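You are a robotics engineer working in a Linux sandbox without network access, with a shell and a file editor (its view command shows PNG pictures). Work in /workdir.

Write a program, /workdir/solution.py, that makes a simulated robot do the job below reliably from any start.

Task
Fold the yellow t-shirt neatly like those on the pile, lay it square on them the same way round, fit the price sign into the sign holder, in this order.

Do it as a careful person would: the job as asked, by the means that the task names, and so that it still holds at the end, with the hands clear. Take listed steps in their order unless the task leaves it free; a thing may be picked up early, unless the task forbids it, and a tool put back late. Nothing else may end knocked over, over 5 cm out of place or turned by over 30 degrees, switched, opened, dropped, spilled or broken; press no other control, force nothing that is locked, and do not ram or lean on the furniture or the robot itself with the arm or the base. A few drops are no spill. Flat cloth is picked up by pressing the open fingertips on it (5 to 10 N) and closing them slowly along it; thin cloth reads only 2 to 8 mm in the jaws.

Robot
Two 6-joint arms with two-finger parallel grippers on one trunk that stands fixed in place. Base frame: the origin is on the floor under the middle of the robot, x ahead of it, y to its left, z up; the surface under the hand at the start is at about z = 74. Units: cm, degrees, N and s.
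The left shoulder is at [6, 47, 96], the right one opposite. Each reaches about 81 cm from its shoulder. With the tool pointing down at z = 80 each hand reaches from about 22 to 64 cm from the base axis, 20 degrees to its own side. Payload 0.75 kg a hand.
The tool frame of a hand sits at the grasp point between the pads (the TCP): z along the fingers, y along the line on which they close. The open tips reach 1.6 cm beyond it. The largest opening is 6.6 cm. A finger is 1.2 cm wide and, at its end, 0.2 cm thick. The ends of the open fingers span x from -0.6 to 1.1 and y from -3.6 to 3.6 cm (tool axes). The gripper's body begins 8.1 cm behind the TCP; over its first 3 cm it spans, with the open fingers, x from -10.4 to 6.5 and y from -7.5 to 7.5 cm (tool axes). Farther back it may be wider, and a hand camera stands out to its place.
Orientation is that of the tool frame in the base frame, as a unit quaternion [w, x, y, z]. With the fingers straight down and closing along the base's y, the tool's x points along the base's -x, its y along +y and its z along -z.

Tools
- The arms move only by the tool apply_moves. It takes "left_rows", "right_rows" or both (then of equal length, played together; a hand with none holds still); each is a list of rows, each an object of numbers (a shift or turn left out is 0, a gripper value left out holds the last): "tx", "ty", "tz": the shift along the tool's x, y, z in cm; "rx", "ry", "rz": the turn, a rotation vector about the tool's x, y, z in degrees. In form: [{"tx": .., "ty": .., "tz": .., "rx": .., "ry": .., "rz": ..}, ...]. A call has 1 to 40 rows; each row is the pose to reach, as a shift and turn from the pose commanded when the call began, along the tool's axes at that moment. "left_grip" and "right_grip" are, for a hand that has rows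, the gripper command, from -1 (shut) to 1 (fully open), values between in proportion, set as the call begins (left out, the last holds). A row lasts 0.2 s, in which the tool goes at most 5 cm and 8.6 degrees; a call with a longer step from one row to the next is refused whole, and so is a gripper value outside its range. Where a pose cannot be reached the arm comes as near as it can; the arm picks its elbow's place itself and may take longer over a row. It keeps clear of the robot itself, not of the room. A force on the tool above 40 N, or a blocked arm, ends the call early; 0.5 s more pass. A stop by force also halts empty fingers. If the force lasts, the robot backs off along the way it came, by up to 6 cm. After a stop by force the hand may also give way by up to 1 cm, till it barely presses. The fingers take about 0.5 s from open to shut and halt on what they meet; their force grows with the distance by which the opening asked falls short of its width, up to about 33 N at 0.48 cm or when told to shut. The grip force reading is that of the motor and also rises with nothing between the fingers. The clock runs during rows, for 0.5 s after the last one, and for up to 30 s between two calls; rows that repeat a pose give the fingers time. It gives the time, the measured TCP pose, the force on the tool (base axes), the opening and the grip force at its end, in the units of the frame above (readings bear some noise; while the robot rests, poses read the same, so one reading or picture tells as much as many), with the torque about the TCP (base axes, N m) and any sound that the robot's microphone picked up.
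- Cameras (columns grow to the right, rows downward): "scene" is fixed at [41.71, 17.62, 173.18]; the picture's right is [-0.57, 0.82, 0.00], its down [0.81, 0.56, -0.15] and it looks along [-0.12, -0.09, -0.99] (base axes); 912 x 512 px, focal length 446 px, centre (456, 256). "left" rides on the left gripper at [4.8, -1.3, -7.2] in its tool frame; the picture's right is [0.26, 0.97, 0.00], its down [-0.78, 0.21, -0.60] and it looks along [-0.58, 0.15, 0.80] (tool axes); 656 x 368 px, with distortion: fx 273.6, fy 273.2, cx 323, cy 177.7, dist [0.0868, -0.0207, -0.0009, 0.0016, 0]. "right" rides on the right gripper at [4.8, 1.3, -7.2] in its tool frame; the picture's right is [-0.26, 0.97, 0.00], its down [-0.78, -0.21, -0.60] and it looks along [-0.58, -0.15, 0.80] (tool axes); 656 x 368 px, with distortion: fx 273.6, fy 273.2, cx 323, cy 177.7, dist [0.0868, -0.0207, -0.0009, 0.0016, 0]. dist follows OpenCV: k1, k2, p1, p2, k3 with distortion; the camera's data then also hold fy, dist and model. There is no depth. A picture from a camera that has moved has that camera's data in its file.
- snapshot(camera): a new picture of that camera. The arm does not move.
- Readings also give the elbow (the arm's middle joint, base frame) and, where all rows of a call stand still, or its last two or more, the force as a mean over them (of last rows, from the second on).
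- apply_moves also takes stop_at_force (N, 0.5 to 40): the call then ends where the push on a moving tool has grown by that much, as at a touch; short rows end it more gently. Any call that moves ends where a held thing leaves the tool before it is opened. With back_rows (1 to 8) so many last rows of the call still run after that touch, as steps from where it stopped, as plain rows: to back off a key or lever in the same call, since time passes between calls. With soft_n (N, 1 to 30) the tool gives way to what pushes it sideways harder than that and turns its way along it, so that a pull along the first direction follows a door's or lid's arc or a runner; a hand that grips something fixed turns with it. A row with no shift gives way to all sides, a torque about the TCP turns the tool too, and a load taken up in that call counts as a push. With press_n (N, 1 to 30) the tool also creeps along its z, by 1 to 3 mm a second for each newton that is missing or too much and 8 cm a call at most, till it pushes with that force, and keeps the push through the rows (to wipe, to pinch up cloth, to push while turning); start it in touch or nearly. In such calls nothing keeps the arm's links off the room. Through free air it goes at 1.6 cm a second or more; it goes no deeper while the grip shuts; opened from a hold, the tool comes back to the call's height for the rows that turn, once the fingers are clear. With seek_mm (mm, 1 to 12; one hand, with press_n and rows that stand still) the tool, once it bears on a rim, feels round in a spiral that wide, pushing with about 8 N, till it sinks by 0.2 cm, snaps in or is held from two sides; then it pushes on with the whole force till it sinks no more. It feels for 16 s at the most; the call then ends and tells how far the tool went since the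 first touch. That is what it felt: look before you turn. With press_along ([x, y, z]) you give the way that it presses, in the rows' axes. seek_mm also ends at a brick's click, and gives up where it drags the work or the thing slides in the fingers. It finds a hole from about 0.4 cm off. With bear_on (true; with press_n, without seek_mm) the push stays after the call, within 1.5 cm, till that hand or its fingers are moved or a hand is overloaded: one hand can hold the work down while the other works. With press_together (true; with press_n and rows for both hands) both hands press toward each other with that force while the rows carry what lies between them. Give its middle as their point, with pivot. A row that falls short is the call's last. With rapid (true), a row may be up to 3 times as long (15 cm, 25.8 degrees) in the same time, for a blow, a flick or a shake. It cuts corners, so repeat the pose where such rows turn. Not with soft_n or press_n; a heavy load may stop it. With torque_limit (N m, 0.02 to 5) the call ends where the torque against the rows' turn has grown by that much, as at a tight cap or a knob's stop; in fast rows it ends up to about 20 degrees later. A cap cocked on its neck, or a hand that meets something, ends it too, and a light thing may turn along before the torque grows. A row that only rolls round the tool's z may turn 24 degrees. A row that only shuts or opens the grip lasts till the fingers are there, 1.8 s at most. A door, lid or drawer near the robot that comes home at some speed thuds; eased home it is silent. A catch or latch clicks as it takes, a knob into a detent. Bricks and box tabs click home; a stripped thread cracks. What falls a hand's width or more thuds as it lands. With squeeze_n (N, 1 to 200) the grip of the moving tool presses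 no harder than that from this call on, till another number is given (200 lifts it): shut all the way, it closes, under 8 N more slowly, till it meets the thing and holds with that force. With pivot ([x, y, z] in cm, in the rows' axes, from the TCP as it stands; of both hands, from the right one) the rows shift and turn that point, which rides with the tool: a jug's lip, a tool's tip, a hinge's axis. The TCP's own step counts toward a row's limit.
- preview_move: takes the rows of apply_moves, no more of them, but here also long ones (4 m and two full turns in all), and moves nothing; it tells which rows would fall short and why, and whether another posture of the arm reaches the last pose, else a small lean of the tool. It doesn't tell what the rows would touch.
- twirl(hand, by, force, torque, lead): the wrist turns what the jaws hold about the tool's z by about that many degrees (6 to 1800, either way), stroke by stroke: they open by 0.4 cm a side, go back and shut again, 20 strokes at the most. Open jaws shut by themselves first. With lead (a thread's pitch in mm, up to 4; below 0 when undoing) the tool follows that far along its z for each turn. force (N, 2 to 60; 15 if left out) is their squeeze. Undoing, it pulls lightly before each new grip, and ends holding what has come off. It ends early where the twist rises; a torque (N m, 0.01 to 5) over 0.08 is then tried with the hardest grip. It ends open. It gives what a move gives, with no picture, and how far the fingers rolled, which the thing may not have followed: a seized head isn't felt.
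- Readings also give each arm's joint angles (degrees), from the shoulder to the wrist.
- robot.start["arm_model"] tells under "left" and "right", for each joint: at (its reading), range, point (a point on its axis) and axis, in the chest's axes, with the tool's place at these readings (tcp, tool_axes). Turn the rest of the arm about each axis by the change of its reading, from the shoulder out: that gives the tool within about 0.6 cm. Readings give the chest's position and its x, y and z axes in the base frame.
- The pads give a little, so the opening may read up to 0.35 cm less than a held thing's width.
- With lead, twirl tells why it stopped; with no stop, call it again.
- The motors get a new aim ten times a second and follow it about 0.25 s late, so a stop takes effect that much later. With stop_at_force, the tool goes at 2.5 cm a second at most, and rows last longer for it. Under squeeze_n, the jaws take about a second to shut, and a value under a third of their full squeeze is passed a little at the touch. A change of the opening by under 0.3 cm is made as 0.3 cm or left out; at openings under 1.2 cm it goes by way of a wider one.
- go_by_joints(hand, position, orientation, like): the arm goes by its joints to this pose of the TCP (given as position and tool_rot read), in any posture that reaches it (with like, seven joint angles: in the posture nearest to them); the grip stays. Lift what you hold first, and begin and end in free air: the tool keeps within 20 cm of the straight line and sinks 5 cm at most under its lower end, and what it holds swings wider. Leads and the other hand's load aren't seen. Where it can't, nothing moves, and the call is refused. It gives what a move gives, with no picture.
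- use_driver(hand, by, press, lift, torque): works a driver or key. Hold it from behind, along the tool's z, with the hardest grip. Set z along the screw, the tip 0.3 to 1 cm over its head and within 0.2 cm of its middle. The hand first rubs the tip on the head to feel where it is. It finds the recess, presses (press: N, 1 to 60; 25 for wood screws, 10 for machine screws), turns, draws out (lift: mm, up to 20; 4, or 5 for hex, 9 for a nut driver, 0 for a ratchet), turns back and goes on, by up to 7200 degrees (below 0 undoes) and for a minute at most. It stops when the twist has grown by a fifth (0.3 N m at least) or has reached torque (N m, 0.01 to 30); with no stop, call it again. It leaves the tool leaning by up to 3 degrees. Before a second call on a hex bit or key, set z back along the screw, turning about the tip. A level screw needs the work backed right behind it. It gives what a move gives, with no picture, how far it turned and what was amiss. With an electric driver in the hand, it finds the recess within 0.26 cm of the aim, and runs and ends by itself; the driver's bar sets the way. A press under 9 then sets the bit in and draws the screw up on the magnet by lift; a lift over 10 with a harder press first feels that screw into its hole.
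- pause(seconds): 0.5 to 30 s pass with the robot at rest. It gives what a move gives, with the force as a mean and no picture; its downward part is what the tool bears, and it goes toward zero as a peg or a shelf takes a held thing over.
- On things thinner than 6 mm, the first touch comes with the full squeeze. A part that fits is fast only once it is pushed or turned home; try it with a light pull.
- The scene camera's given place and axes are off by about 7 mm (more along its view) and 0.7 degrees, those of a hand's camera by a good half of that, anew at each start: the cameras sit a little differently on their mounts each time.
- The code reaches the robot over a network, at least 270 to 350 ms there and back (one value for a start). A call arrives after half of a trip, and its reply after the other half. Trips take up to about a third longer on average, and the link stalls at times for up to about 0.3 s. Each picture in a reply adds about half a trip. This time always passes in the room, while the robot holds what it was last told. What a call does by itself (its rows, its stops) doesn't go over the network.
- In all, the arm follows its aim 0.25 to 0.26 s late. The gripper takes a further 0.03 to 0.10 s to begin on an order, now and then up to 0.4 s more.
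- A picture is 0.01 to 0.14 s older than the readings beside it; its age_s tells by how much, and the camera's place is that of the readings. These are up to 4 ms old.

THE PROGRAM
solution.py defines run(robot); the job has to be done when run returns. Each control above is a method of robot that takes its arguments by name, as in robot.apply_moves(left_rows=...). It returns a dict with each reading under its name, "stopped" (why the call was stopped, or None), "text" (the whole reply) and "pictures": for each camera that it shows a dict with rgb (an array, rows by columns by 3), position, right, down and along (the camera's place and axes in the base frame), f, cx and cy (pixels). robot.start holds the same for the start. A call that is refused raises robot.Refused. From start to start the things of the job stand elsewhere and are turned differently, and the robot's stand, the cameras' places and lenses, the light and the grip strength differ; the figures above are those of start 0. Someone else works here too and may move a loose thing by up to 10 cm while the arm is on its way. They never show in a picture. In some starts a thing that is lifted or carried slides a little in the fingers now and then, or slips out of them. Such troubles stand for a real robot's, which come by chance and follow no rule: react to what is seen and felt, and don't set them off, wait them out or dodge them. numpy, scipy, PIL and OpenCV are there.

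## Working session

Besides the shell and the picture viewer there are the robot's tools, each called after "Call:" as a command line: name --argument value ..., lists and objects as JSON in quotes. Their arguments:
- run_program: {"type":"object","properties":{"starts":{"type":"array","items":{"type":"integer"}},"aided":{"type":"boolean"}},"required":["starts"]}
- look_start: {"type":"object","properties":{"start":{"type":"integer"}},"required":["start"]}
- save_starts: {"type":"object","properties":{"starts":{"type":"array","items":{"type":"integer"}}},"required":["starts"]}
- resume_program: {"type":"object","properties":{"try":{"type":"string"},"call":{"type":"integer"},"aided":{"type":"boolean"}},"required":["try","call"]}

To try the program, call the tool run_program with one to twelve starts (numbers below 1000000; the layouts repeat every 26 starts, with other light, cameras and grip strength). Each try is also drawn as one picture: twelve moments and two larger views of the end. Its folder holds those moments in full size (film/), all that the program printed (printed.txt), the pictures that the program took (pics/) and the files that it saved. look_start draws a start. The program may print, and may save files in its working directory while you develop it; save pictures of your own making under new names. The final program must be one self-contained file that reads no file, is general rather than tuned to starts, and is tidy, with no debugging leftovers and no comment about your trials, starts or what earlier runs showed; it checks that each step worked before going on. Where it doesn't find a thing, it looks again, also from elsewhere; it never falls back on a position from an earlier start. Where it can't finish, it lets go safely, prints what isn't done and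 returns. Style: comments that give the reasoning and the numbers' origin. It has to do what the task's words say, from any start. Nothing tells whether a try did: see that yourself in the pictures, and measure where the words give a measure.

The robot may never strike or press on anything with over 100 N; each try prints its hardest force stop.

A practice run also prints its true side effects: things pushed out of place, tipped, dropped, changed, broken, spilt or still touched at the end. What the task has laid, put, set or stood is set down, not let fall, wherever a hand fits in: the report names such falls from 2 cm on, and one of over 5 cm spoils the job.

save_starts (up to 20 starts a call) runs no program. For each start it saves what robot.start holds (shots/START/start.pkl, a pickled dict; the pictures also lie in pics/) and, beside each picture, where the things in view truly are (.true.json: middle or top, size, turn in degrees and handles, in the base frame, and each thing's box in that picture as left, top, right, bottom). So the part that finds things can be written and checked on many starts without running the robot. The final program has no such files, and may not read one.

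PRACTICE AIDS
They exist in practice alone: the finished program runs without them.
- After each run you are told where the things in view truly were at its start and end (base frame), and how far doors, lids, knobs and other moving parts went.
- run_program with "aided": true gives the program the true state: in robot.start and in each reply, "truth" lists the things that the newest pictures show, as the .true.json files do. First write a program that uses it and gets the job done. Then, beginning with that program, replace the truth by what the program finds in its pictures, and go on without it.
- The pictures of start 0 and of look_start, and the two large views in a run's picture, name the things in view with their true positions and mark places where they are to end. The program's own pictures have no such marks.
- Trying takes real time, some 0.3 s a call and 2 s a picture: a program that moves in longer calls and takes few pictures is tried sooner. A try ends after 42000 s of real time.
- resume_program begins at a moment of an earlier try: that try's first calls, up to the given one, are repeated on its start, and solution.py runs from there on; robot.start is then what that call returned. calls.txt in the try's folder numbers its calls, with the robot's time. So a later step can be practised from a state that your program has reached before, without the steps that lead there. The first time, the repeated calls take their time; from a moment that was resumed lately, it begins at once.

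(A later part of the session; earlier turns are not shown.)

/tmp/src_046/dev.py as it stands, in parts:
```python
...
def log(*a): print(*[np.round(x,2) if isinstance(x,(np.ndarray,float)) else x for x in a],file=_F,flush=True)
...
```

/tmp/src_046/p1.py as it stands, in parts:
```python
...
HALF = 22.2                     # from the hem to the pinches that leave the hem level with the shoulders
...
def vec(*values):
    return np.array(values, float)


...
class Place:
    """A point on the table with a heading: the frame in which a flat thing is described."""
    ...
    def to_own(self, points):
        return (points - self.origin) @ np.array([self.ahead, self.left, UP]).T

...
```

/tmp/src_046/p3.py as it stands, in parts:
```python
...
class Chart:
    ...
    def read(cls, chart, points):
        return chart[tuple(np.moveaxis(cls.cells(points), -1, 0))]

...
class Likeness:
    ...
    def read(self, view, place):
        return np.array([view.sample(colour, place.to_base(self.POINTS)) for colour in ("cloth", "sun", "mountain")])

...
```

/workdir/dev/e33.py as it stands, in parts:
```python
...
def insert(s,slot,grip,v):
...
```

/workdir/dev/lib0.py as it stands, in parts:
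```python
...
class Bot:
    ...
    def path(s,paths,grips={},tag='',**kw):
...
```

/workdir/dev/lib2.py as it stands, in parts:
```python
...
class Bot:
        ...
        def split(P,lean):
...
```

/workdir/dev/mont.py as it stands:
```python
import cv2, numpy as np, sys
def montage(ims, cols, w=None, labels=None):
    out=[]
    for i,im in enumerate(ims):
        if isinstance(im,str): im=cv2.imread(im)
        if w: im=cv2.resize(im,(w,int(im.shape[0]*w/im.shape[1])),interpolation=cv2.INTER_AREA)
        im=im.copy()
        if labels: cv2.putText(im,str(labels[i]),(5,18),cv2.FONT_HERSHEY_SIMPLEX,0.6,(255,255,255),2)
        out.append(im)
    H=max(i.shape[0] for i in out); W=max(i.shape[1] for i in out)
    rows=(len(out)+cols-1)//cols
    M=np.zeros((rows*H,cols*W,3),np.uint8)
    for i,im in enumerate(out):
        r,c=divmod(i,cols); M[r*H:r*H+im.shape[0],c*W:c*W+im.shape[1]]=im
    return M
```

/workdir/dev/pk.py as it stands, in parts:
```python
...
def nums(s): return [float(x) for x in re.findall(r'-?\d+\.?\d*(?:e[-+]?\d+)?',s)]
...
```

View /workdir/view/a.jpg

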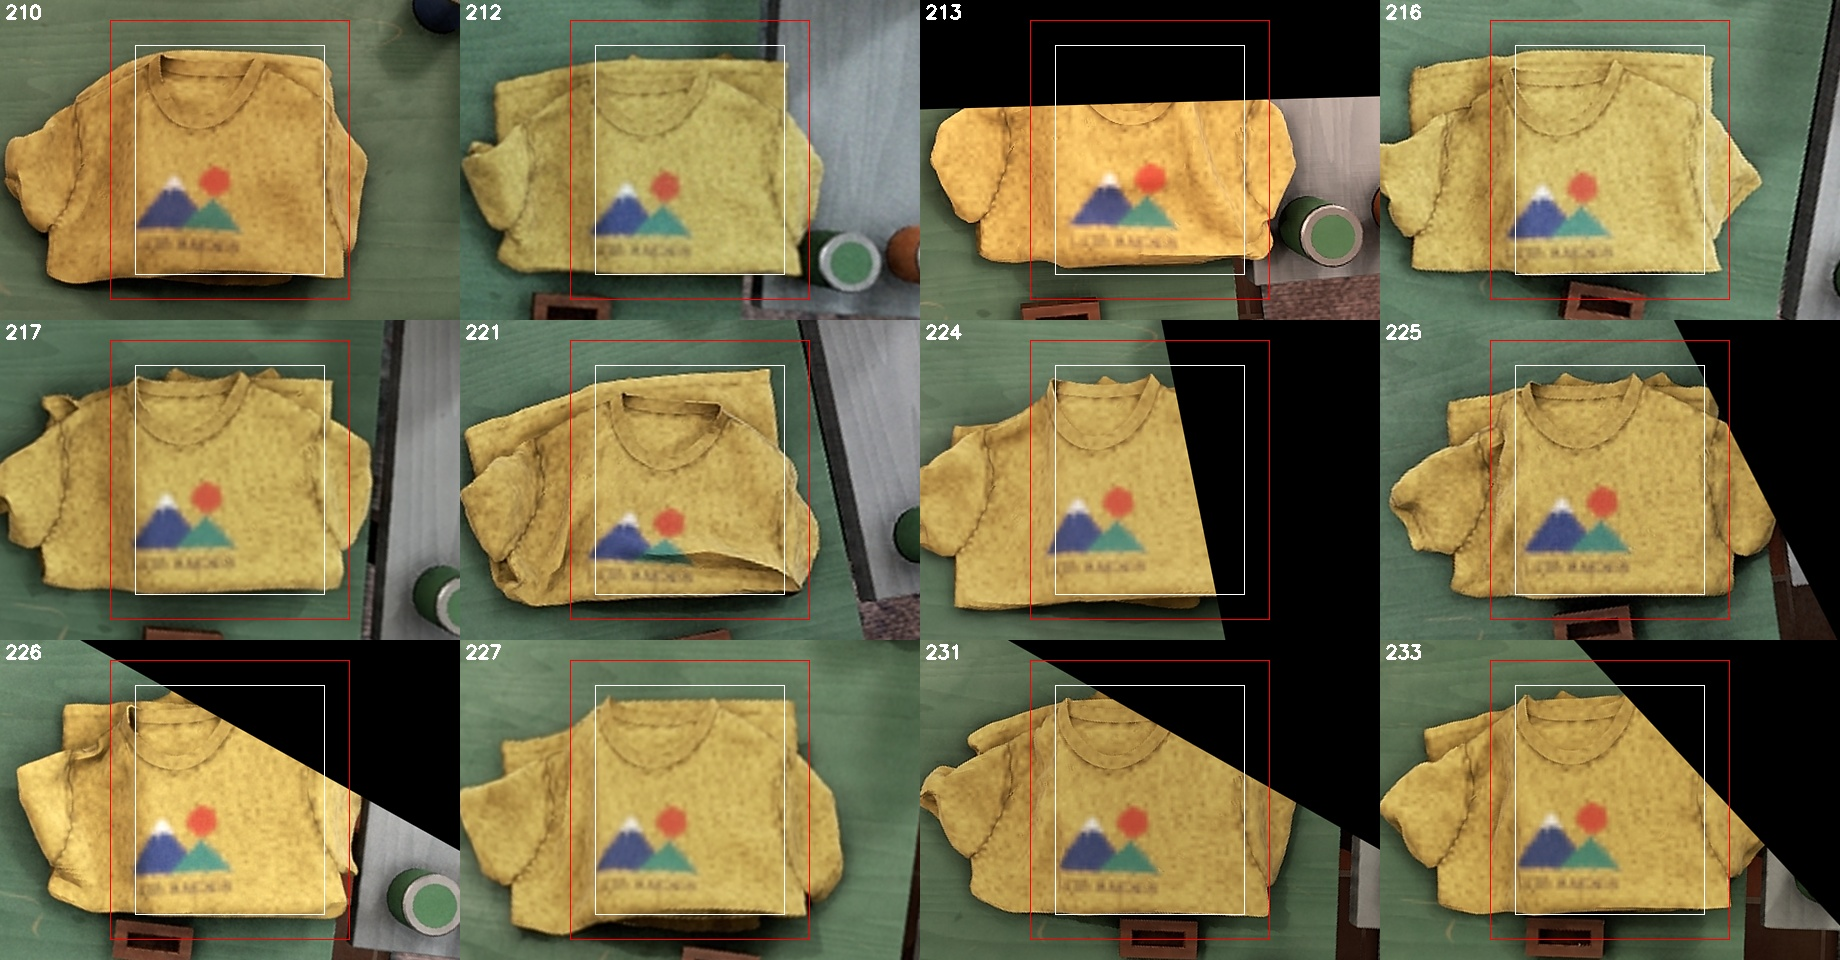

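```bash
cd /workdir && for s in 221 217; do echo == $s; awk '/^FLAT \(/{f=1} /^DOUBLED \(/{f=0} f' runs/046_start$s/log.txt | grep -vE "^\[[0-9]+ (shut_on|park)" | sed -E 's/ w=[0-9]+//; s/ +/ /g' | cut -c1-230; done; python3 dev/fl.py 2>&1 | tail -1; head -12 dev/fl.py
```

```text
== 221
FLAT (53.2 15.1 h-60.0) (46.8 31.6 h-65.0) 0.94 0.87906617 1.0 [25.42 0.51 26.31 2.07]
 FIND PILE (56.5 -5.9 h-9.3) 1.0 0.68677545
[104 hover t=224.3] l [69.3 17.7 91.9] e[-0.1 0.2 -1.1] F[-5 2 0] o4.02 g0.1 q[31 2 57 0] | r [43.1 5.5 92.1] e[-0.2 -0.3 -0.9] F[-5 -7 -2] o4.02 g0.1 q[38 1 70 0] 
 snap 105 scene ('own', [[62.1, 38.2, 74.2], [33.7, 25.8, 75.0], [37.1, -0.7, 76.3], [74.8, 15.1, 75.8]], [55.3, 11.0, 74.2], 79.1) ([56.7, -5.8], -11.0) ([56.5, -5.9], -14.0)
DISTURBED 0.0
[106 pinch t=227.1] l [68.1 18.5 77.6] e[-0.2 0.3 -0.4] F[1 0 1] o3.55 g0.0 q[ 47 -38 41 62] | r [43. 5.4 78. ] e[-0. -0.2 -0.3] F[2 2 2] o3.51 g0.0 q[ 41 -11 60 38] 
[107 pinch t=228.5] l [68.4 18.3 75.9] e[-0. 0.3 0.1] F[-6 5 7] o3.51 g0.0 q[ 44 -38 40 63] | r [43.1 5.6 76.2] e[ 0.1 -0.3 -0.1] F[-5 -8 7] o3.51 g0.9 q[ 39 -12 59 38] 
[108 pinch t=230.3] l [68.5 18.3 75.9] e[0.1 0.3 0.1] F[-5 3 8] o3.51 g0.0 q[ 44 -39 40 64] 
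[109 pinch t=231.9] l [68.5 18. 75.9] e[ 0. -0.3 0. ] F[-4 2 8] o1.13 g1.1 q[ 44 -39 40 64] 
GRIP left [(0.43, 7.2), (0.27, 32.9)]
[113 pinch t=238.7] r [43.2 5.7 76.2] e[ 0.1 -0.2 -0.1] F[-2 -3 8] o3.51 g0.5 q[ 39 -12 59 38] 
[114 pinch t=240.3] r [43.4 5.6 76.2] e[ 0.1 -0.1 0. ] F[1 0 8] o1.13 g1.3 q[ 39 -12 59 38] 
GRIP right [(0.43, 12.4), (0.31, 33.1)]
DOUBLED PLAN (46.0 -0.4 h-10.3) (56.4 -5.8 h-10.3)
[118 carry t=247.4] l [ 72.7 12.3 106.3] e[ 0.4 -0.2 -5.1] F[ 1 0 -1] o0.27 g33.6 q[36 2 26 34] | r [ 45.9 0.6 112. ] e[-0.1 0.1 -1. ] F[-5 -6 -5] o0.31 g32.2 q[37 1 72 25] 
[119 carry t=251.5] l [ 74.4 9.7 108. ] e[ 0.2 0. -1.7] F[-7 4 -1] o0.27 g32.5 q[25 2 17 90] | r [ 68.5 -18.3 110.1] e[-0. 0. -1.4] F[-2 -1 0] o0.27 g33.5 q[ 37 1 51 -55] 
[120 carry t=253.2] l [ 74.3 9.7 101.2] e[ 0.1 0. -2.5] F[ 0 0 -1] o0.27 g32.9 q[33 2 14 90] | r [ 68.5 -18.3 104.6] e[ 0. 0. -1.] F[-2 -1 0] o0.27 g33.2 q[ 38 1 53 -55] 
 miss [ 1.41 -0.72 -0.97] [ 1.07 0.52 -0.74]
[121 carry t=254.6] l [72.7 10.3 96.4] e[-0. 0. -2.1] F[ 2 -1 0] o0.27 g32.8 q[34 2 26 90] | r [ 67.2 -18.9 99.1] e[-0.2 -0. -1.1] F[-7 -2 -4] o0.27 g32.7 q[ 40 1 58 -55] 
 miss [-0.2 0.05 -0.02] [-0.45 -0.15 -0.42]
[122 carry t=256.2] l [66.6 11.2 89.8] e[-0.3 0.1 -4.4] F[ 0 1 -2] o0.27 g32.9 q[36 2 50 92] | r [ 61.8 -17.6 92.8] e[-0.2 -0. -3.5] F[ 6 4 -1] o0.27 g32.7 q[ 65 1 45 -52] 
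 miss [-0.69 0.31 -3.21] [-0.04 0.03 -2.76]
[123 carry t=257.9] l [60. 12.3 86. ] e[-0.3 0.2 -3.7] F[ 6 -5 -1] o0.27 g33.0 q[66 2 37 94] | r [ 54.4 -16.7 89. ] e[-0.3 -0.3 -2.7] F[ 4 3 -2] o0.27 g32.8 q[ 89 2 30 -48] 
 miss [-0.11 0.08 -0.53] [-0.11 -0.21 -0.04]
[124 carry t=259.5] l [53.5 13.7 80.7] e[-0.5 0.5 -3.1] F[ 4 -3 -2] o0.27 g33.1 q[89 2 20 96] | r [ 48.2 -15.3 83.8] e[-0.2 -0.2 -2.2] F[ 5 3 -1] o0.27 g32.8 q[103 1 16 -43] 
 miss [-0.23 0.23 -0.38] [0. 0.11 0.22]
[125 carry t=260.7] l [51.3 14.1 79. ] e[-0.6 0.6 -2.9] F[ 4 -3 -2] o0.27 g33.2 q[95 2 15 97] | r [ 45.6 -14.9 82. ] e[-0.3 -0.2 -1.9] F[ 3 3 -1] o0.27 g32.4 q[108 0 13 -40] 
 miss [-0.05 0.11 -0.31] [-0.13 0.03 0.11]
[126 carry t=261.9] l [49.1 14.4 78.6] e[-0.6 0.6 -2.8] F[ 3 -2 -3] o0.27 g32.7 q[99 2 13 99] | r [ 43.6 -14.5 81.2] e[-0.3 -0.2 -2. ] F[ 4 2 -2] o0.27 g33.0 q[109 2 15 -40] 
 miss [-0.08 0.02 -0.29] [-0.09 0.02 -0.23]
[127 leave_fold t=263.2] l [49. 14.2 78.6] e[-0.7 0.5 -2.7] F[ 2 -2 -2] o2.46 g0.0 q[99 4 13 97] | r [ 43.5 -14.6 81.1] e[-0.4 -0.2 -2.1] F[ 3 3 -2] o2.5 g0.1 q[109 2 15 -39] 
[128 leave_fold t=264.6] l [45.8 14.9 79.6] e[-0.4 0.5 -2.6] F[ 3 -2 -2] o2.46 g0.2 q[107 -4 11 106] | r [ 40.1 -14. 82.1] e[-0.4 -0.2 -1.9] F[ 3 3 -1] o2.5 g0.1 q[114 -7 14 -27] 
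[129 release t=265.6] l [45.8 14.9 79.6] e[-0.5 0.5 -2.6] F[ 4 -2 -2] o2.46 g0.1 q[107 -4 11 106] | r [ 40.1 -14. 82.2] e[-0.4 -0.2 -1.9] F[ 3 3 -3] o2.5 g0.2 q[114 -7 14 -28] 
[130 release t=267.1] l [45.6 14.7 88.4] e[-0.6 0.4 -2.8] F[ 0 0 -3] o2.46 g0.1 q[104 -2 25 104] | r [ 40. -14.1 90.6] e[-0.4 -0.4 -2.5] F[-1 0 -2] o2.5 g0.1 q[109 -3 30 -31] 
 snap 134 scene ('own', [[67.0, 14.4, 74.2], [65.8, -16.0, 78.2], [48.2, -16.3, 74.1], [59.5, 14.5, 75.2]], [64.8, -5.2, 79.3], 81.1)
== 217
FLAT (55.6 17.1 h-55.0) (42.5 36.4 h-58.8) 1.0 0.6705177 0.95 [26.09 1.16 27.23 2.68]
 FIND PILE (57.5 -6.3 h4.8) 1.0 0.75504935
[68 hover t=145.8] l [65.6 25.1 91.9] e[-0.3 0.3 -1.1] F[-8 3 -2] o4.03 g0.2 q[41 0 70 0] | r [42. 9.4 91.8] e[-0.3 -0.5 -1.2] F[-5 -7 -2] o4.06 g0.0 q[37 2 62 0] 
 snap 69 scene ('own', [[55.4, 43.5, 74.2], [30.0, 28.1, 75.1], [38.2, -1.3, 77.5], [77.4, 20.8, 74.5]], [55.9, 14.8, 74.2], 78.7) ([57.1, -6.7], 4.0) ([57.1, -6.2], 2.0)
DISTURBED 0.0
[70 pinch t=149.1] l [65.2 25.2 78. ] e[-0.2 0.2 -0.5] F[ 2 -1 1] o3.51 g0.1 q[ 45 -27 61 69] | r [41.9 9.2 77.7] e[-0. -0.3 -0.5] F[1 2 1] o3.45 g0.1 q[ 43 -18 49 40] 
[71 pinch t=150.7] l [65.3 25.1 76.1] e[-0.2 0.4 -0.2] F[-6 3 4] o3.51 g0.1 q[ 44 -28 60 70] | r [42. 9.3 75.9] e[ 0. -0.5 -0.2] F[-3 -7 6] o3.45 g0.1 q[ 42 -19 48 41] 
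[72 pinch t=152.6] l [65.5 25. 76.1] e[-0. 0.3 -0.3] F[-7 4 7] o3.51 g0.0 q[ 43 -28 60 70] 
[73 pinch t=155.3] l [65.5 24.9 76.1] e[ 0.1 -0.1 -0. ] F[-6 3 9] o1.3 g0.3 q[ 43 -28 60 70] 
GRIP left [(0.49, 8.2), (0.32, 33.3)]
[77 pinch t=161.5] r [42.1 9.6 75.8] e[ 0.1 -0.2 -0.3] F[-3 -6 8] o3.45 g0.0 q[ 41 -19 48 41] 
[78 pinch t=163.1] r [42.1 9.7 75.9] e[0.1 0.1 0. ] F[2 1 6] o1.1 g0.9 q[ 41 -19 48 41] 
GRIP right [(0.41, 12.2), (0.32, 32.6)]
DOUBLED PLAN (46.1 -3.8 h4.5) (57.5 -6.3 h4.5)
[82 carry t=170.5] l [ 69.8 19.7 107.5] e[ 0.5 -0.1 -3.6] F[-2 0 -2] o0.29 g32.7 q[37 0 50 54] | r [ 46. 5.3 109.6] e[ 0.3 0.4 -3.7] F[-2 -2 -3] o0.29 g33.3 q[39 2 60 22] 
[83 carry t=175.3] l [ 70.3 12.6 107.8] e[ 0.1 -0. -1.5] F[0 0 1] o0.26 g33.0 q[ 38 0 34 122] | r [ 72.8 -16. 110. ] e[-0.2 0.1 -1.9] F[-8 -3 -2] o0.29 g33.1 q[ 38 2 29 -69] 
[84 carry t=177.1] l [ 70.2 12.6 101.9] e[ 0. -0. -1.4] F[-6 3 -2] o0.26 g33.1 q[ 38 0 37 122] | r [ 72.8 -16. 104.3] e[-0.2 0. -1.6] F[-7 -3 -2] o0.29 g33.1 q[ 37 2 35 -70] 
 miss [ 1.21 -0.66 -0.68] [ 1.03 0.63 -0.69]
[85 carry t=178.9] l [68.9 13.2 96.5] e[-0.1 -0.1 -1.5] F[-8 3 -1] o0.26 g32.6 q[ 38 0 46 122] | r [ 71.6 -16.6 99.1] e[-0.4 0.1 -1.4] F[-6 -2 -1] o0.29 g32.4 q[ 39 2 40 -69] 
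 miss [-0.3 0.07 -0.36] [-0.28 -0.01 -0.07]
[86 carry t=180.4] l [63.3 12.7 90.3] e[-0. -0. -3.7] F[ 7 -5 -1] o0.26 g33.2 q[ 52 0 47 125] | r [ 66.2 -17. 92.4] e[ 0. 0. -3.8] F[8 4 0] o0.29 g33.0 q[ 46 2 52 -68] 
 miss [-0.19 0.1 -2.75] [ 0.05 -0.2 -3.15]
[87 carry t=182.1] l [55.7 12.3 86.5] e[-0.3 0.3 -3. ] F[ 5 -4 -2] o0.26 g33.1 q[ 79 -1 31 129] | r [ 58.6 -17.7 88.8] e[-0.1 -0.3 -3.1] F[ 6 3 -1] o0.29 g32.9 q[ 80 2 33 -66] 
 miss [-0.33 0.26 -0.05] [-0.15 -0.23 -0.24]
[88 carry t=184.0] l [49.4 11.8 81. ] e[-0.5 0.6 -2.6] F[ 2 -2 -2] o0.26 g33.3 q[ 96 0 16 133] | r [ 52. -17.9 83.6] e[-0.5 -0.2 -2.5] F[ 4 2 -2] o0.29 g33.4 q[ 99 1 18 -61] 
 miss [-0.17 0.25 0. ] [-0.38 0.1 0.03]
[89 carry t=185.2] l [47. 11.3 79.6] e[-0.5 0.5 -2.2] F[ 3 -2 -2] o0.26 g33.6 q[ 99 0 14 134] | r [ 49.9 -18.3 81.9] e[-0.4 -0.2 -2.3] F[ 3 3 -2] o0.29 g32.9 q[104 3 15 -62] 
 miss [-0.08 -0.08 0.27] [-0. -0.04 0. ]
[90 carry t=186.4] l [44.9 11.2 78.5] e[-0.6 0.5 -2.4] F[ 4 -4 -3] o0.26 g32.9 q[102 -1 13 138] | r [ 47.7 -18.5 81.3] e[-0.5 -0.4 -2.2] F[ 4 3 -2] o0.29 g32.9 q[108 2 14 -60] 
 miss [-0.1 0.03 -0.34] [-0.06 -0.15 -0.03]
[91 leave_fold t=187.7] l [44.8 11.2 78.6] e[-0.6 0.5 -2.4] F[ 3 -2 -2] o2.46 g0.1 q[102 -1 13 138] | r [ 47.5 -18.6 81.2] e[-0.6 -0.5 -2.3] F[ 2 0 -2] o2.49 g0.0 q[108 1 14 -59] 
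[92 leave_fold t=189.4] l [41.5 11. 79.6] e[-0.4 0.6 -2.3] F[ 3 -3 -3] o2.46 g0.0 q[108 -10 12 149] | r [ 44.1 -18.8 82.5] e[-0.5 -0.4 -1.9] F[ 3 2 -2] o2.49 g0.0 q[115 -6 13 -50] 
[93 release t=190.5] l [41.5 11. 79.6] e[-0.5 0.6 -2.3] F[ 2 -2 -2] o2.46 g0.1 q[108 -10 12 149] | r [ 44.1 -18.8 82.5] e[-0.5 -0.4 -1.9] F[ 3 3 -2] o2.49 g0.1 q[115 -6 13 -50] 
[94 release t=192.0] l [41.4 11. 88.1] e[-0.5 0.5 -2.8] F[-1 1 -2] o2.46 g0.0 q[105 -5 26 144] | r [ 44. -18.7 90.8] e[-0.6 -0.4 -2.6] F[-1 0 -2] o2.49 g0.0 q[111 -2 27 -54] 
 snap 98 scene ('own', [[63.5, 12.4, 75.0], [67.6, -16.5, 77.5], [58.3, -18.9, 74.1], [54.6, 14.9, 74.4]], [66.2, -1.6, 78.9], 79.9)
IndexError: list index out of range
"""fl.py run "starts": the spread shirt in its own frame"""
import sys; sys.path.insert(0,'/workdir/dev')
from pk import *
run=sys.argv[1]; L=[]; s=7
for n in sys.argv[2].split():
    lines,get=shots(f'/workdir/runs/{run}_start{n}')
    for k,l in enumerate([l for l in lines if l.startswith('FLAT (')]):
        q=nums(l); P=Place(vec(q[3],q[4],0),q[5]); v=get(r'^FLAT \(',k)
        g=np.stack(np.meshgrid(np.arange(47,-5,-1/s),np.arange(28,-28,-1/s),74.3,indexing='ij'),-1)[:,:,0]
        uv=v.project(P.to_base(g)).astype(np.float32); im=cv2.remap(v.rgb,uv[...,0],uv[...,1],cv2.INTER_CUBIC)[...,::-1].copy()
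        cv2.rectangle(im,(int(12.5*s),int(4.3*s)),(int(43.5*s),int(47*s)),(255,255,255),1); cv2.line(im,(0,int(24.65*s)),(56*s,int(24.65*s)),(0,0,255),1)
        L.append((im,n))
```

View /workdir/runs/046_start221/film.png

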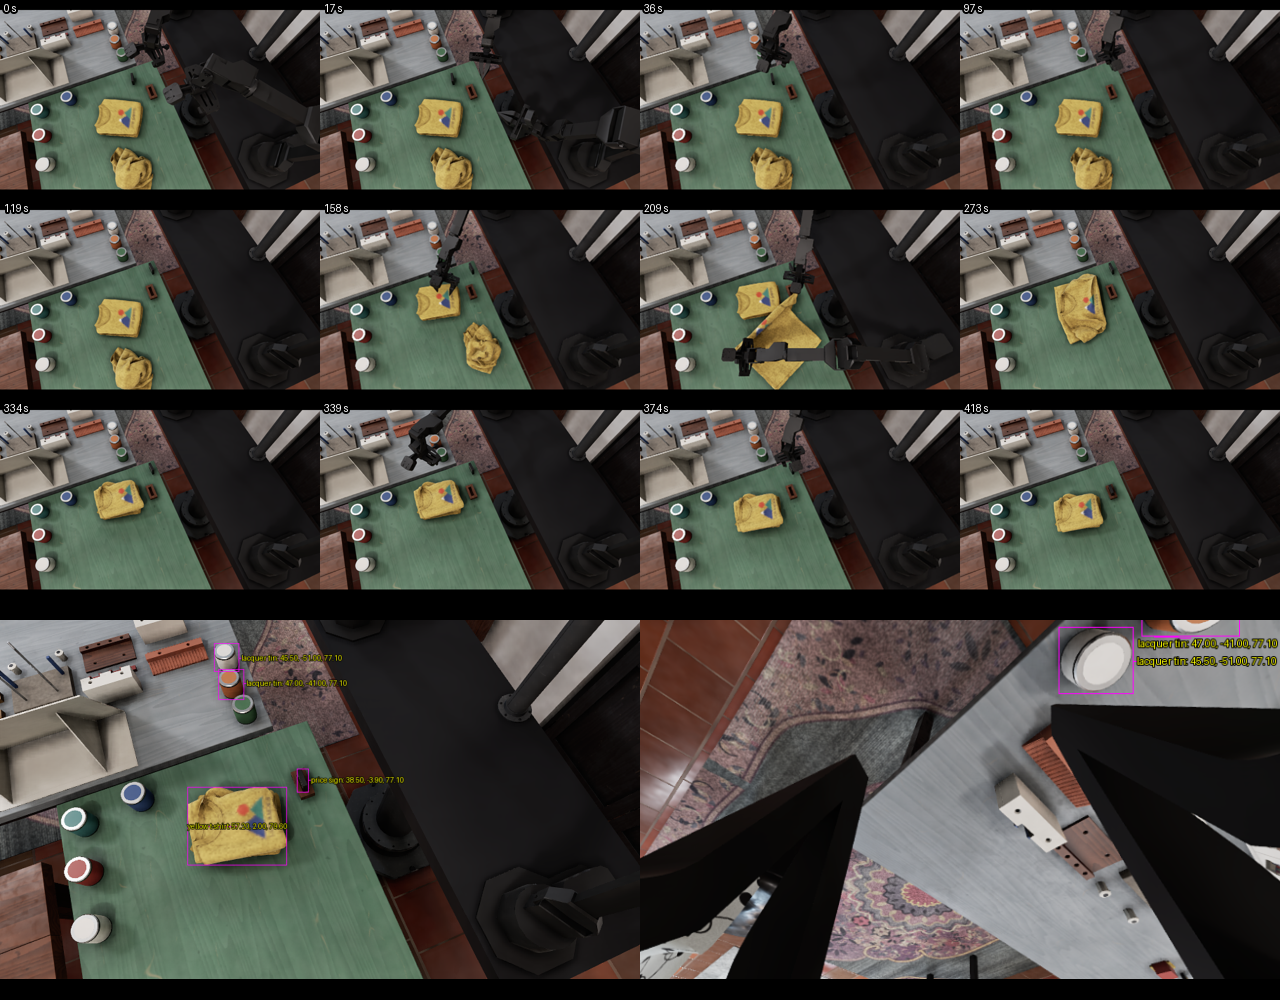

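```bash
cd /workdir && python3 dev/fl.py 046 "210 212 213 216 217 221 224 225 226 227 231 233"; cat > dev/fs.py <<'E'
"""flat state (truth) vs doubled state"""
import sys; sys.path.insert(0,'/workdir/dev')
from pk import *
np.set_printoptions(precision=1,suppress=True,linewidth=200)
for run in sys.argv[1:]:
  for d in sorted(glob.glob(f'runs/{run}_start*')):
    L=open(d+'/log.txt').read().split('\n')
    try: j=next(i for i,l in enumerate(L) if l.startswith('DOUBLED PLAN')); k=next(i for i,l in enumerate(L) if l.startswith('DOUBLED ('))
    except StopIteration: continue
    i=max(i for i in range(j) if L[i].startswith('FLAT (')); q=nums(L[i]); H=Place(vec(q[3],q[4],0),q[5]); G=Place(vec(q[0],q[1],0),q[2])
    sn=lambda e:np.array(nums([l for l in L[:e] if l.startswith('  snap') and 'own' in l][-1])[1:16]).reshape(5,3)
    a=H.to_own(sn(j)); q=nums(L[j]); F=Place(vec(q[0],q[1],0),q[2]); b=F.to_own(sn(k)); db=nums(L[k])
    print(d[5:8],d[14:].ljust(3),'h%4.0f slid %4.1f'%(H.heading,G.to_own(H(HALF))[0]),'neck',a[4],'slR',a[2,:2],'slL',a[3,:2],'| dbl',np.array(db[6:9]),'%.2f'%db[10],'slR',b[2,:2],'slL',b[3,:2],'neck',b[4,:2],'hem',b[:2,0])
E
python3 dev/fs.py 040 043 046 | tr -s ' '
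```

```text
040 108 h -46 slid -1.4 neck [21.9 -1.2 74.2] slR [ 29.1 -24.1] slL [30.7 21.7] | dbl [-1. 0.6 -3. ] 0.71 slR [ 9.7 -22.4] slL [ 9.4 17.4] neck [19.9 -1.1] hem [19.8 21.2]
040 110 h -56 slid -3.3 neck [23.6 -1.4 74.2] slR [ 32.2 -24.9] slL [32.7 21.2] | dbl [-1.3 -0.4 -4.2] 0.75 slR [ 9.9 -16.2] slL [11.6 17.4] neck [19.6 -2.5] hem [18.9 21.1]
040 112 h -16 slid -0.0 neck [22. 0.5 74.2] slR [ 26. -22.3] slL [31.3 21.6] | dbl [-0.4 1. -3.7] 0.72 slR [ 8.5 -17.2] slL [ 9.7 20. ] neck [20.8 0.4] hem [19.1 22. ]
040 113 h -50 slid -1.1 neck [23.4 0.8 74.2] slR [ 30.3 -23. ] slL [31.3 23.2] | dbl [-0.4 1.1 -0.3] 0.68 slR [ 10.2 -17.1] slL [10.9 18.4] neck [21.1 -0.1] hem [18. 20.4]
040 117 h -64 slid -0.6 neck [24.3 0.8 74.2] slR [ 30.2 -23.7] slL [31.5 23. ] | dbl [-0.7 1.5 -3.7] 0.73 slR [ 8.9 -16.7] slL [10.4 19. ] neck [20.3 -0.1] hem [19.8 20.6]
040 118 h -63 slid -0.1 neck [26.9 -1.4 74.2] slR [ 29. -23.7] slL [30.6 21.9] | dbl [-0.8 1.6 0.4] 0.67 slR [ 10.4 -14.7] slL [ 9.8 21.2] neck [19.9 0.9] hem [18.7 20.8]
040 119 h -43 slid -0.9 neck [24.2 1.3 74.2] slR [ 28.3 -22.3] slL [30.7 22.9] | dbl [-0.5 1.8 1.9] 0.66 slR [ 11.7 -16. ] slL [10.9 18.8] neck [20.9 1.2] hem [19. 20.3]
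040 122 h -64 slid -3.5 neck [24.6 1.2 74.2] slR [ 32.6 -22.1] slL [32.7 24.9] | dbl [-0.8 1.1 1.1] 0.68 slR [ 10.6 -16.2] slL [12.3 16.8] neck [19.9 0.8] hem [19.5 20.3]
040 123 h -50 slid 0.6 neck [22.6 1.9 74.2] slR [ 29.7 -20.4] slL [30.3 22.9] | dbl [-1.5 2.1 -1.1] 0.71 slR [ 9.8 -17.6] slL [12. 19.3] neck [20.3 1. ] hem [18.3 20.6]
040 124 h -69 slid -0.6 neck [27.2 1.1 74.2] slR [ 31.2 -22.5] slL [30.4 20.5] | dbl [-0.7 1.6 -2.4] 0.70 slR [ 9.6 -16.7] slL [13.1 19.1] neck [20.7 -0.7] hem [18.5 21.7]
040 126 h -65 slid 0.0 neck [28.2 -1.5 74.3] slR [ 30.6 -23.8] slL [30.9 20.8] | dbl [-0. 0.8 -4.8] 0.77 slR [ 9.4 -14.9] slL [ 9.6 18.8] neck [20.4 -0.5] hem [19.8 20.6]
040 135 h -46 slid -0.6 neck [24.2 -1.8 74.2] slR [ 28.7 -23.4] slL [29.9 21.2] | dbl [ 0.1 0.6 -0.1] 0.67 slR [ 8.2 -16.6] slL [10.9 19.4] neck [20.2 -0.8] hem [19.2 20.6]
043 157 h -63 slid 0.4 neck [25.9 0.5 74.2] slR [ 31.2 -23.9] slL [30.1 20.2] | dbl [-2.5 0.9 -0.4] 0.67 slR [ 8.6 -16.4] slL [ 9.1 19. ] neck [18.3 0.4] hem [20.8 21.1]
043 158 h -5 slid -1.6 neck [27.8 -3. 74.6] slR [ 29. -23.3] slL [31.8 19.8] | dbl [-0.2 -0.4 -4.4] 0.70 slR [ 9.9 -22.7] slL [11.9 18.5] neck [20.7 -2.1] hem [19.4 19.6]
043 160 h -35 slid -1.8 neck [25.6 -0.4 74.2] slR [ 29.6 -22.9] slL [30.4 21.5] | dbl [-0.2 1.3 4.2] 0.63 slR [ 10.3 -17.9] slL [ 9.5 18.5] neck [20.3 0.5] hem [19.8 18. ]
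043 161 h -42 slid 1.2 neck [19.5 1.5 74.2] slR [ 25.6 -20.1] slL [30.7 23.3] | dbl [-0.6 1.5 -1.9] 0.71 slR [ 8.6 -19.2] slL [11.8 18.9] neck [20.3 0.7] hem [18.8 20.3]
043 169 h -68 slid -2.5 neck [23.4 0.2 74.2] slR [ 32. -23.5] slL [29.7 22.2] | dbl [-0.6 1.6 -2.8] 0.68 slR [ 10.4 -14.4] slL [10.7 20.8] neck [20.5 0.1] hem [20.1 21.3]
043 172 h -12 slid -0.4 neck [24.5 -0.8 74.2] slR [ 26.3 -23.3] slL [32. 19.3] | dbl [ 0.2 -0.5 0.5] 0.62 slR [ 8.2 -16.3] slL [12.5 18. ] neck [20.5 -1. ] hem [19.9 20.4]
043 173 h -45 slid -0.4 neck [23.3 -0.3 74.2] slR [ 27.7 -23.8] slL [32.1 21.9] | dbl [-0.1 -0.6 -2.4] 0.76 slR [ 8.2 -17.3] slL [ 9.4 17. ] neck [20.4 -1.2] hem [19.3 20.1]
043 174 h -39 slid 1.4 neck [21.4 1.1 74.2] slR [ 26.7 -22. ] slL [30.1 24.3] | dbl [-0.6 2.4 -5.3] 0.34 slR [ 8.1 -16.8] slL [12. 22.1] neck [20.5 0.4] hem [16.4 19.1]
043 175 h -34 slid -1.4 neck [22.7 0.8 74.2] slR [ 27.7 -21.5] slL [31.4 23. ] | dbl [ 0.2 1.9 -3.7] 0.69 slR [ 8.9 -17.3] slL [13.7 21.2] neck [21.9 -0.3] hem [14.3 20.2]
043 180 h -52 slid -3.3 neck [22.1 0.6 74.2] slR [ 32.1 -22.3] slL [30.5 23.6] | dbl [-0.8 2. 1.5] 0.67 slR [ 12.4 -19.2] slL [ 9.9 21.3] neck [20.8 1.8] hem [20. 20.5]
043 181 h -37 slid 0.8 neck [27.1 -1.2 74.2] slR [ 26.9 -22.1] slL [29.6 21.7] | dbl [-0.4 1.3 -1.4] 0.70 slR [ 8.1 -18. ] slL [ 8.2 19.6] neck [20.1 0.7] hem [18.2 20.2]
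043 199 h -44 slid 1.0 neck [23.8 0.9 74.2] slR [ 28.2 -22.2] slL [29.8 22.6] | dbl [-0.3 1.1 0.3] 0.70 slR [ 11.7 -20.1] slL [ 8.9 19.8] neck [20. 0.7] hem [18.7 18.9]
046 210 h -55 slid -1.4 neck [22. 0.8 74.2] slR [ 30. -23.3] slL [32.1 23.3] | dbl [-0.2 0.8 -4.8] 0.72 slR [ 11.7 -14.3] slL [13.9 18. ] neck [21.5 -1.3] hem [18.1 21.5]
046 212 h -52 slid -0.7 neck [22.7 -0.5 74.2] slR [ 28.6 -23.3] slL [31.2 21. ] | dbl [-0.8 1.9 -4.2] 0.54 slR [ 11. -18.2] slL [12. 17.1] neck [19.2 -0.5] hem [19.2 21.1]
046 213 h -38 slid -1.8 neck [26.4 -3.9 74.2] slR [ 28.3 -24.1] slL [30.6 19.1] | dbl [-0.4 -0.6 -5.4] 0.74 slR [ 9.7 -15.5] slL [10. 16.3] neck [21.2 -0.7] hem [19.5 20.9]
046 216 h -24 slid -1.1 neck [22. 1.5 74.2] slR [ 29. -21.4] slL [29.8 23.1] | dbl [-0.9 1.6 1. ] 0.65 slR [ 9.3 -19.3] slL [11.8 18. ] neck [19.8 1.5] hem [20.7 21.4]
046 217 h -59 slid -1.2 neck [25.4 0.3 74.2] slR [ 30. -23.2] slL [31.4 21.8] | dbl [-0.4 1.2 -0.4] 0.71 slR [ 11. -16.] slL [ 9.9 18. ] neck [20.2 0.6] hem [18.6 20.4]
046 221 h -65 slid 4.6 neck [22.3 -1. 74.2] slR [ 25.2 -22.4] slL [26.8 18.4] | dbl [ -2.3 2. -10. ] 0.59 slR [ 5. -15.3] slL [10.6 17.1] neck [19.4 -1.4] hem [18. 22.3]
046 224 h -43 slid -2.7 neck [23.3 1.2 74.2] slR [ 31.3 -22.2] slL [31.3 23.8] | dbl [-0.7 2. 2.1] 0.63 slR [ 12.3 -16.4] slL [12.4 20.5] neck [21.5 1.2] hem [18.3 20.2]
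046 225 h -55 slid -1.2 neck [24.9 -1. 74.2] slR [ 29.3 -24.6] slL [31. 20.3] | dbl [-0.6 0.2 -3. ] 0.75 slR [ 10. -16.8] slL [10.9 19.2] neck [20.2 -0.4] hem [19.1 19.9]
046 226 h -42 slid -1.9 neck [23. 1.4 74.2] slR [ 29.8 -21.7] slL [32.1 24.4] | dbl [-0.8 1.6 1. ] 0.66 slR [ 11.6 -17.9] slL [14.1 17. ] neck [19.9 2.1] hem [20.6 18.3]
046 227 h -59 slid -0.8 neck [23.1 0.3 74.2] slR [ 30.2 -23.8] slL [31.9 23.1] | dbl [-0.6 1.2 -2. ] 0.58 slR [ 9.8 -15.8] slL [13.6 20.9] neck [20.4 -0.5] hem [19.6 21.7]
046 231 h -45 slid 0.4 neck [24.4 1.1 74.2] slR [ 28. -22.] slL [30.7 23.4] | dbl [-0.8 1. -2.1] 0.70 slR [ 10.8 -15.1] slL [11.8 19.3] neck [19.9 0.3] hem [16.9 21.3]
046 233 h -44 slid 0.6 neck [25.8 0.5 74.2] slR [ 28.9 -23. ] slL [30.2 21.2] | dbl [-0.3 1. -2. ] 0.72 slR [ 7.6 -16.7] slL [ 9.7 19.7] neck [19.9 0.3] hem [18. 21.2]
```

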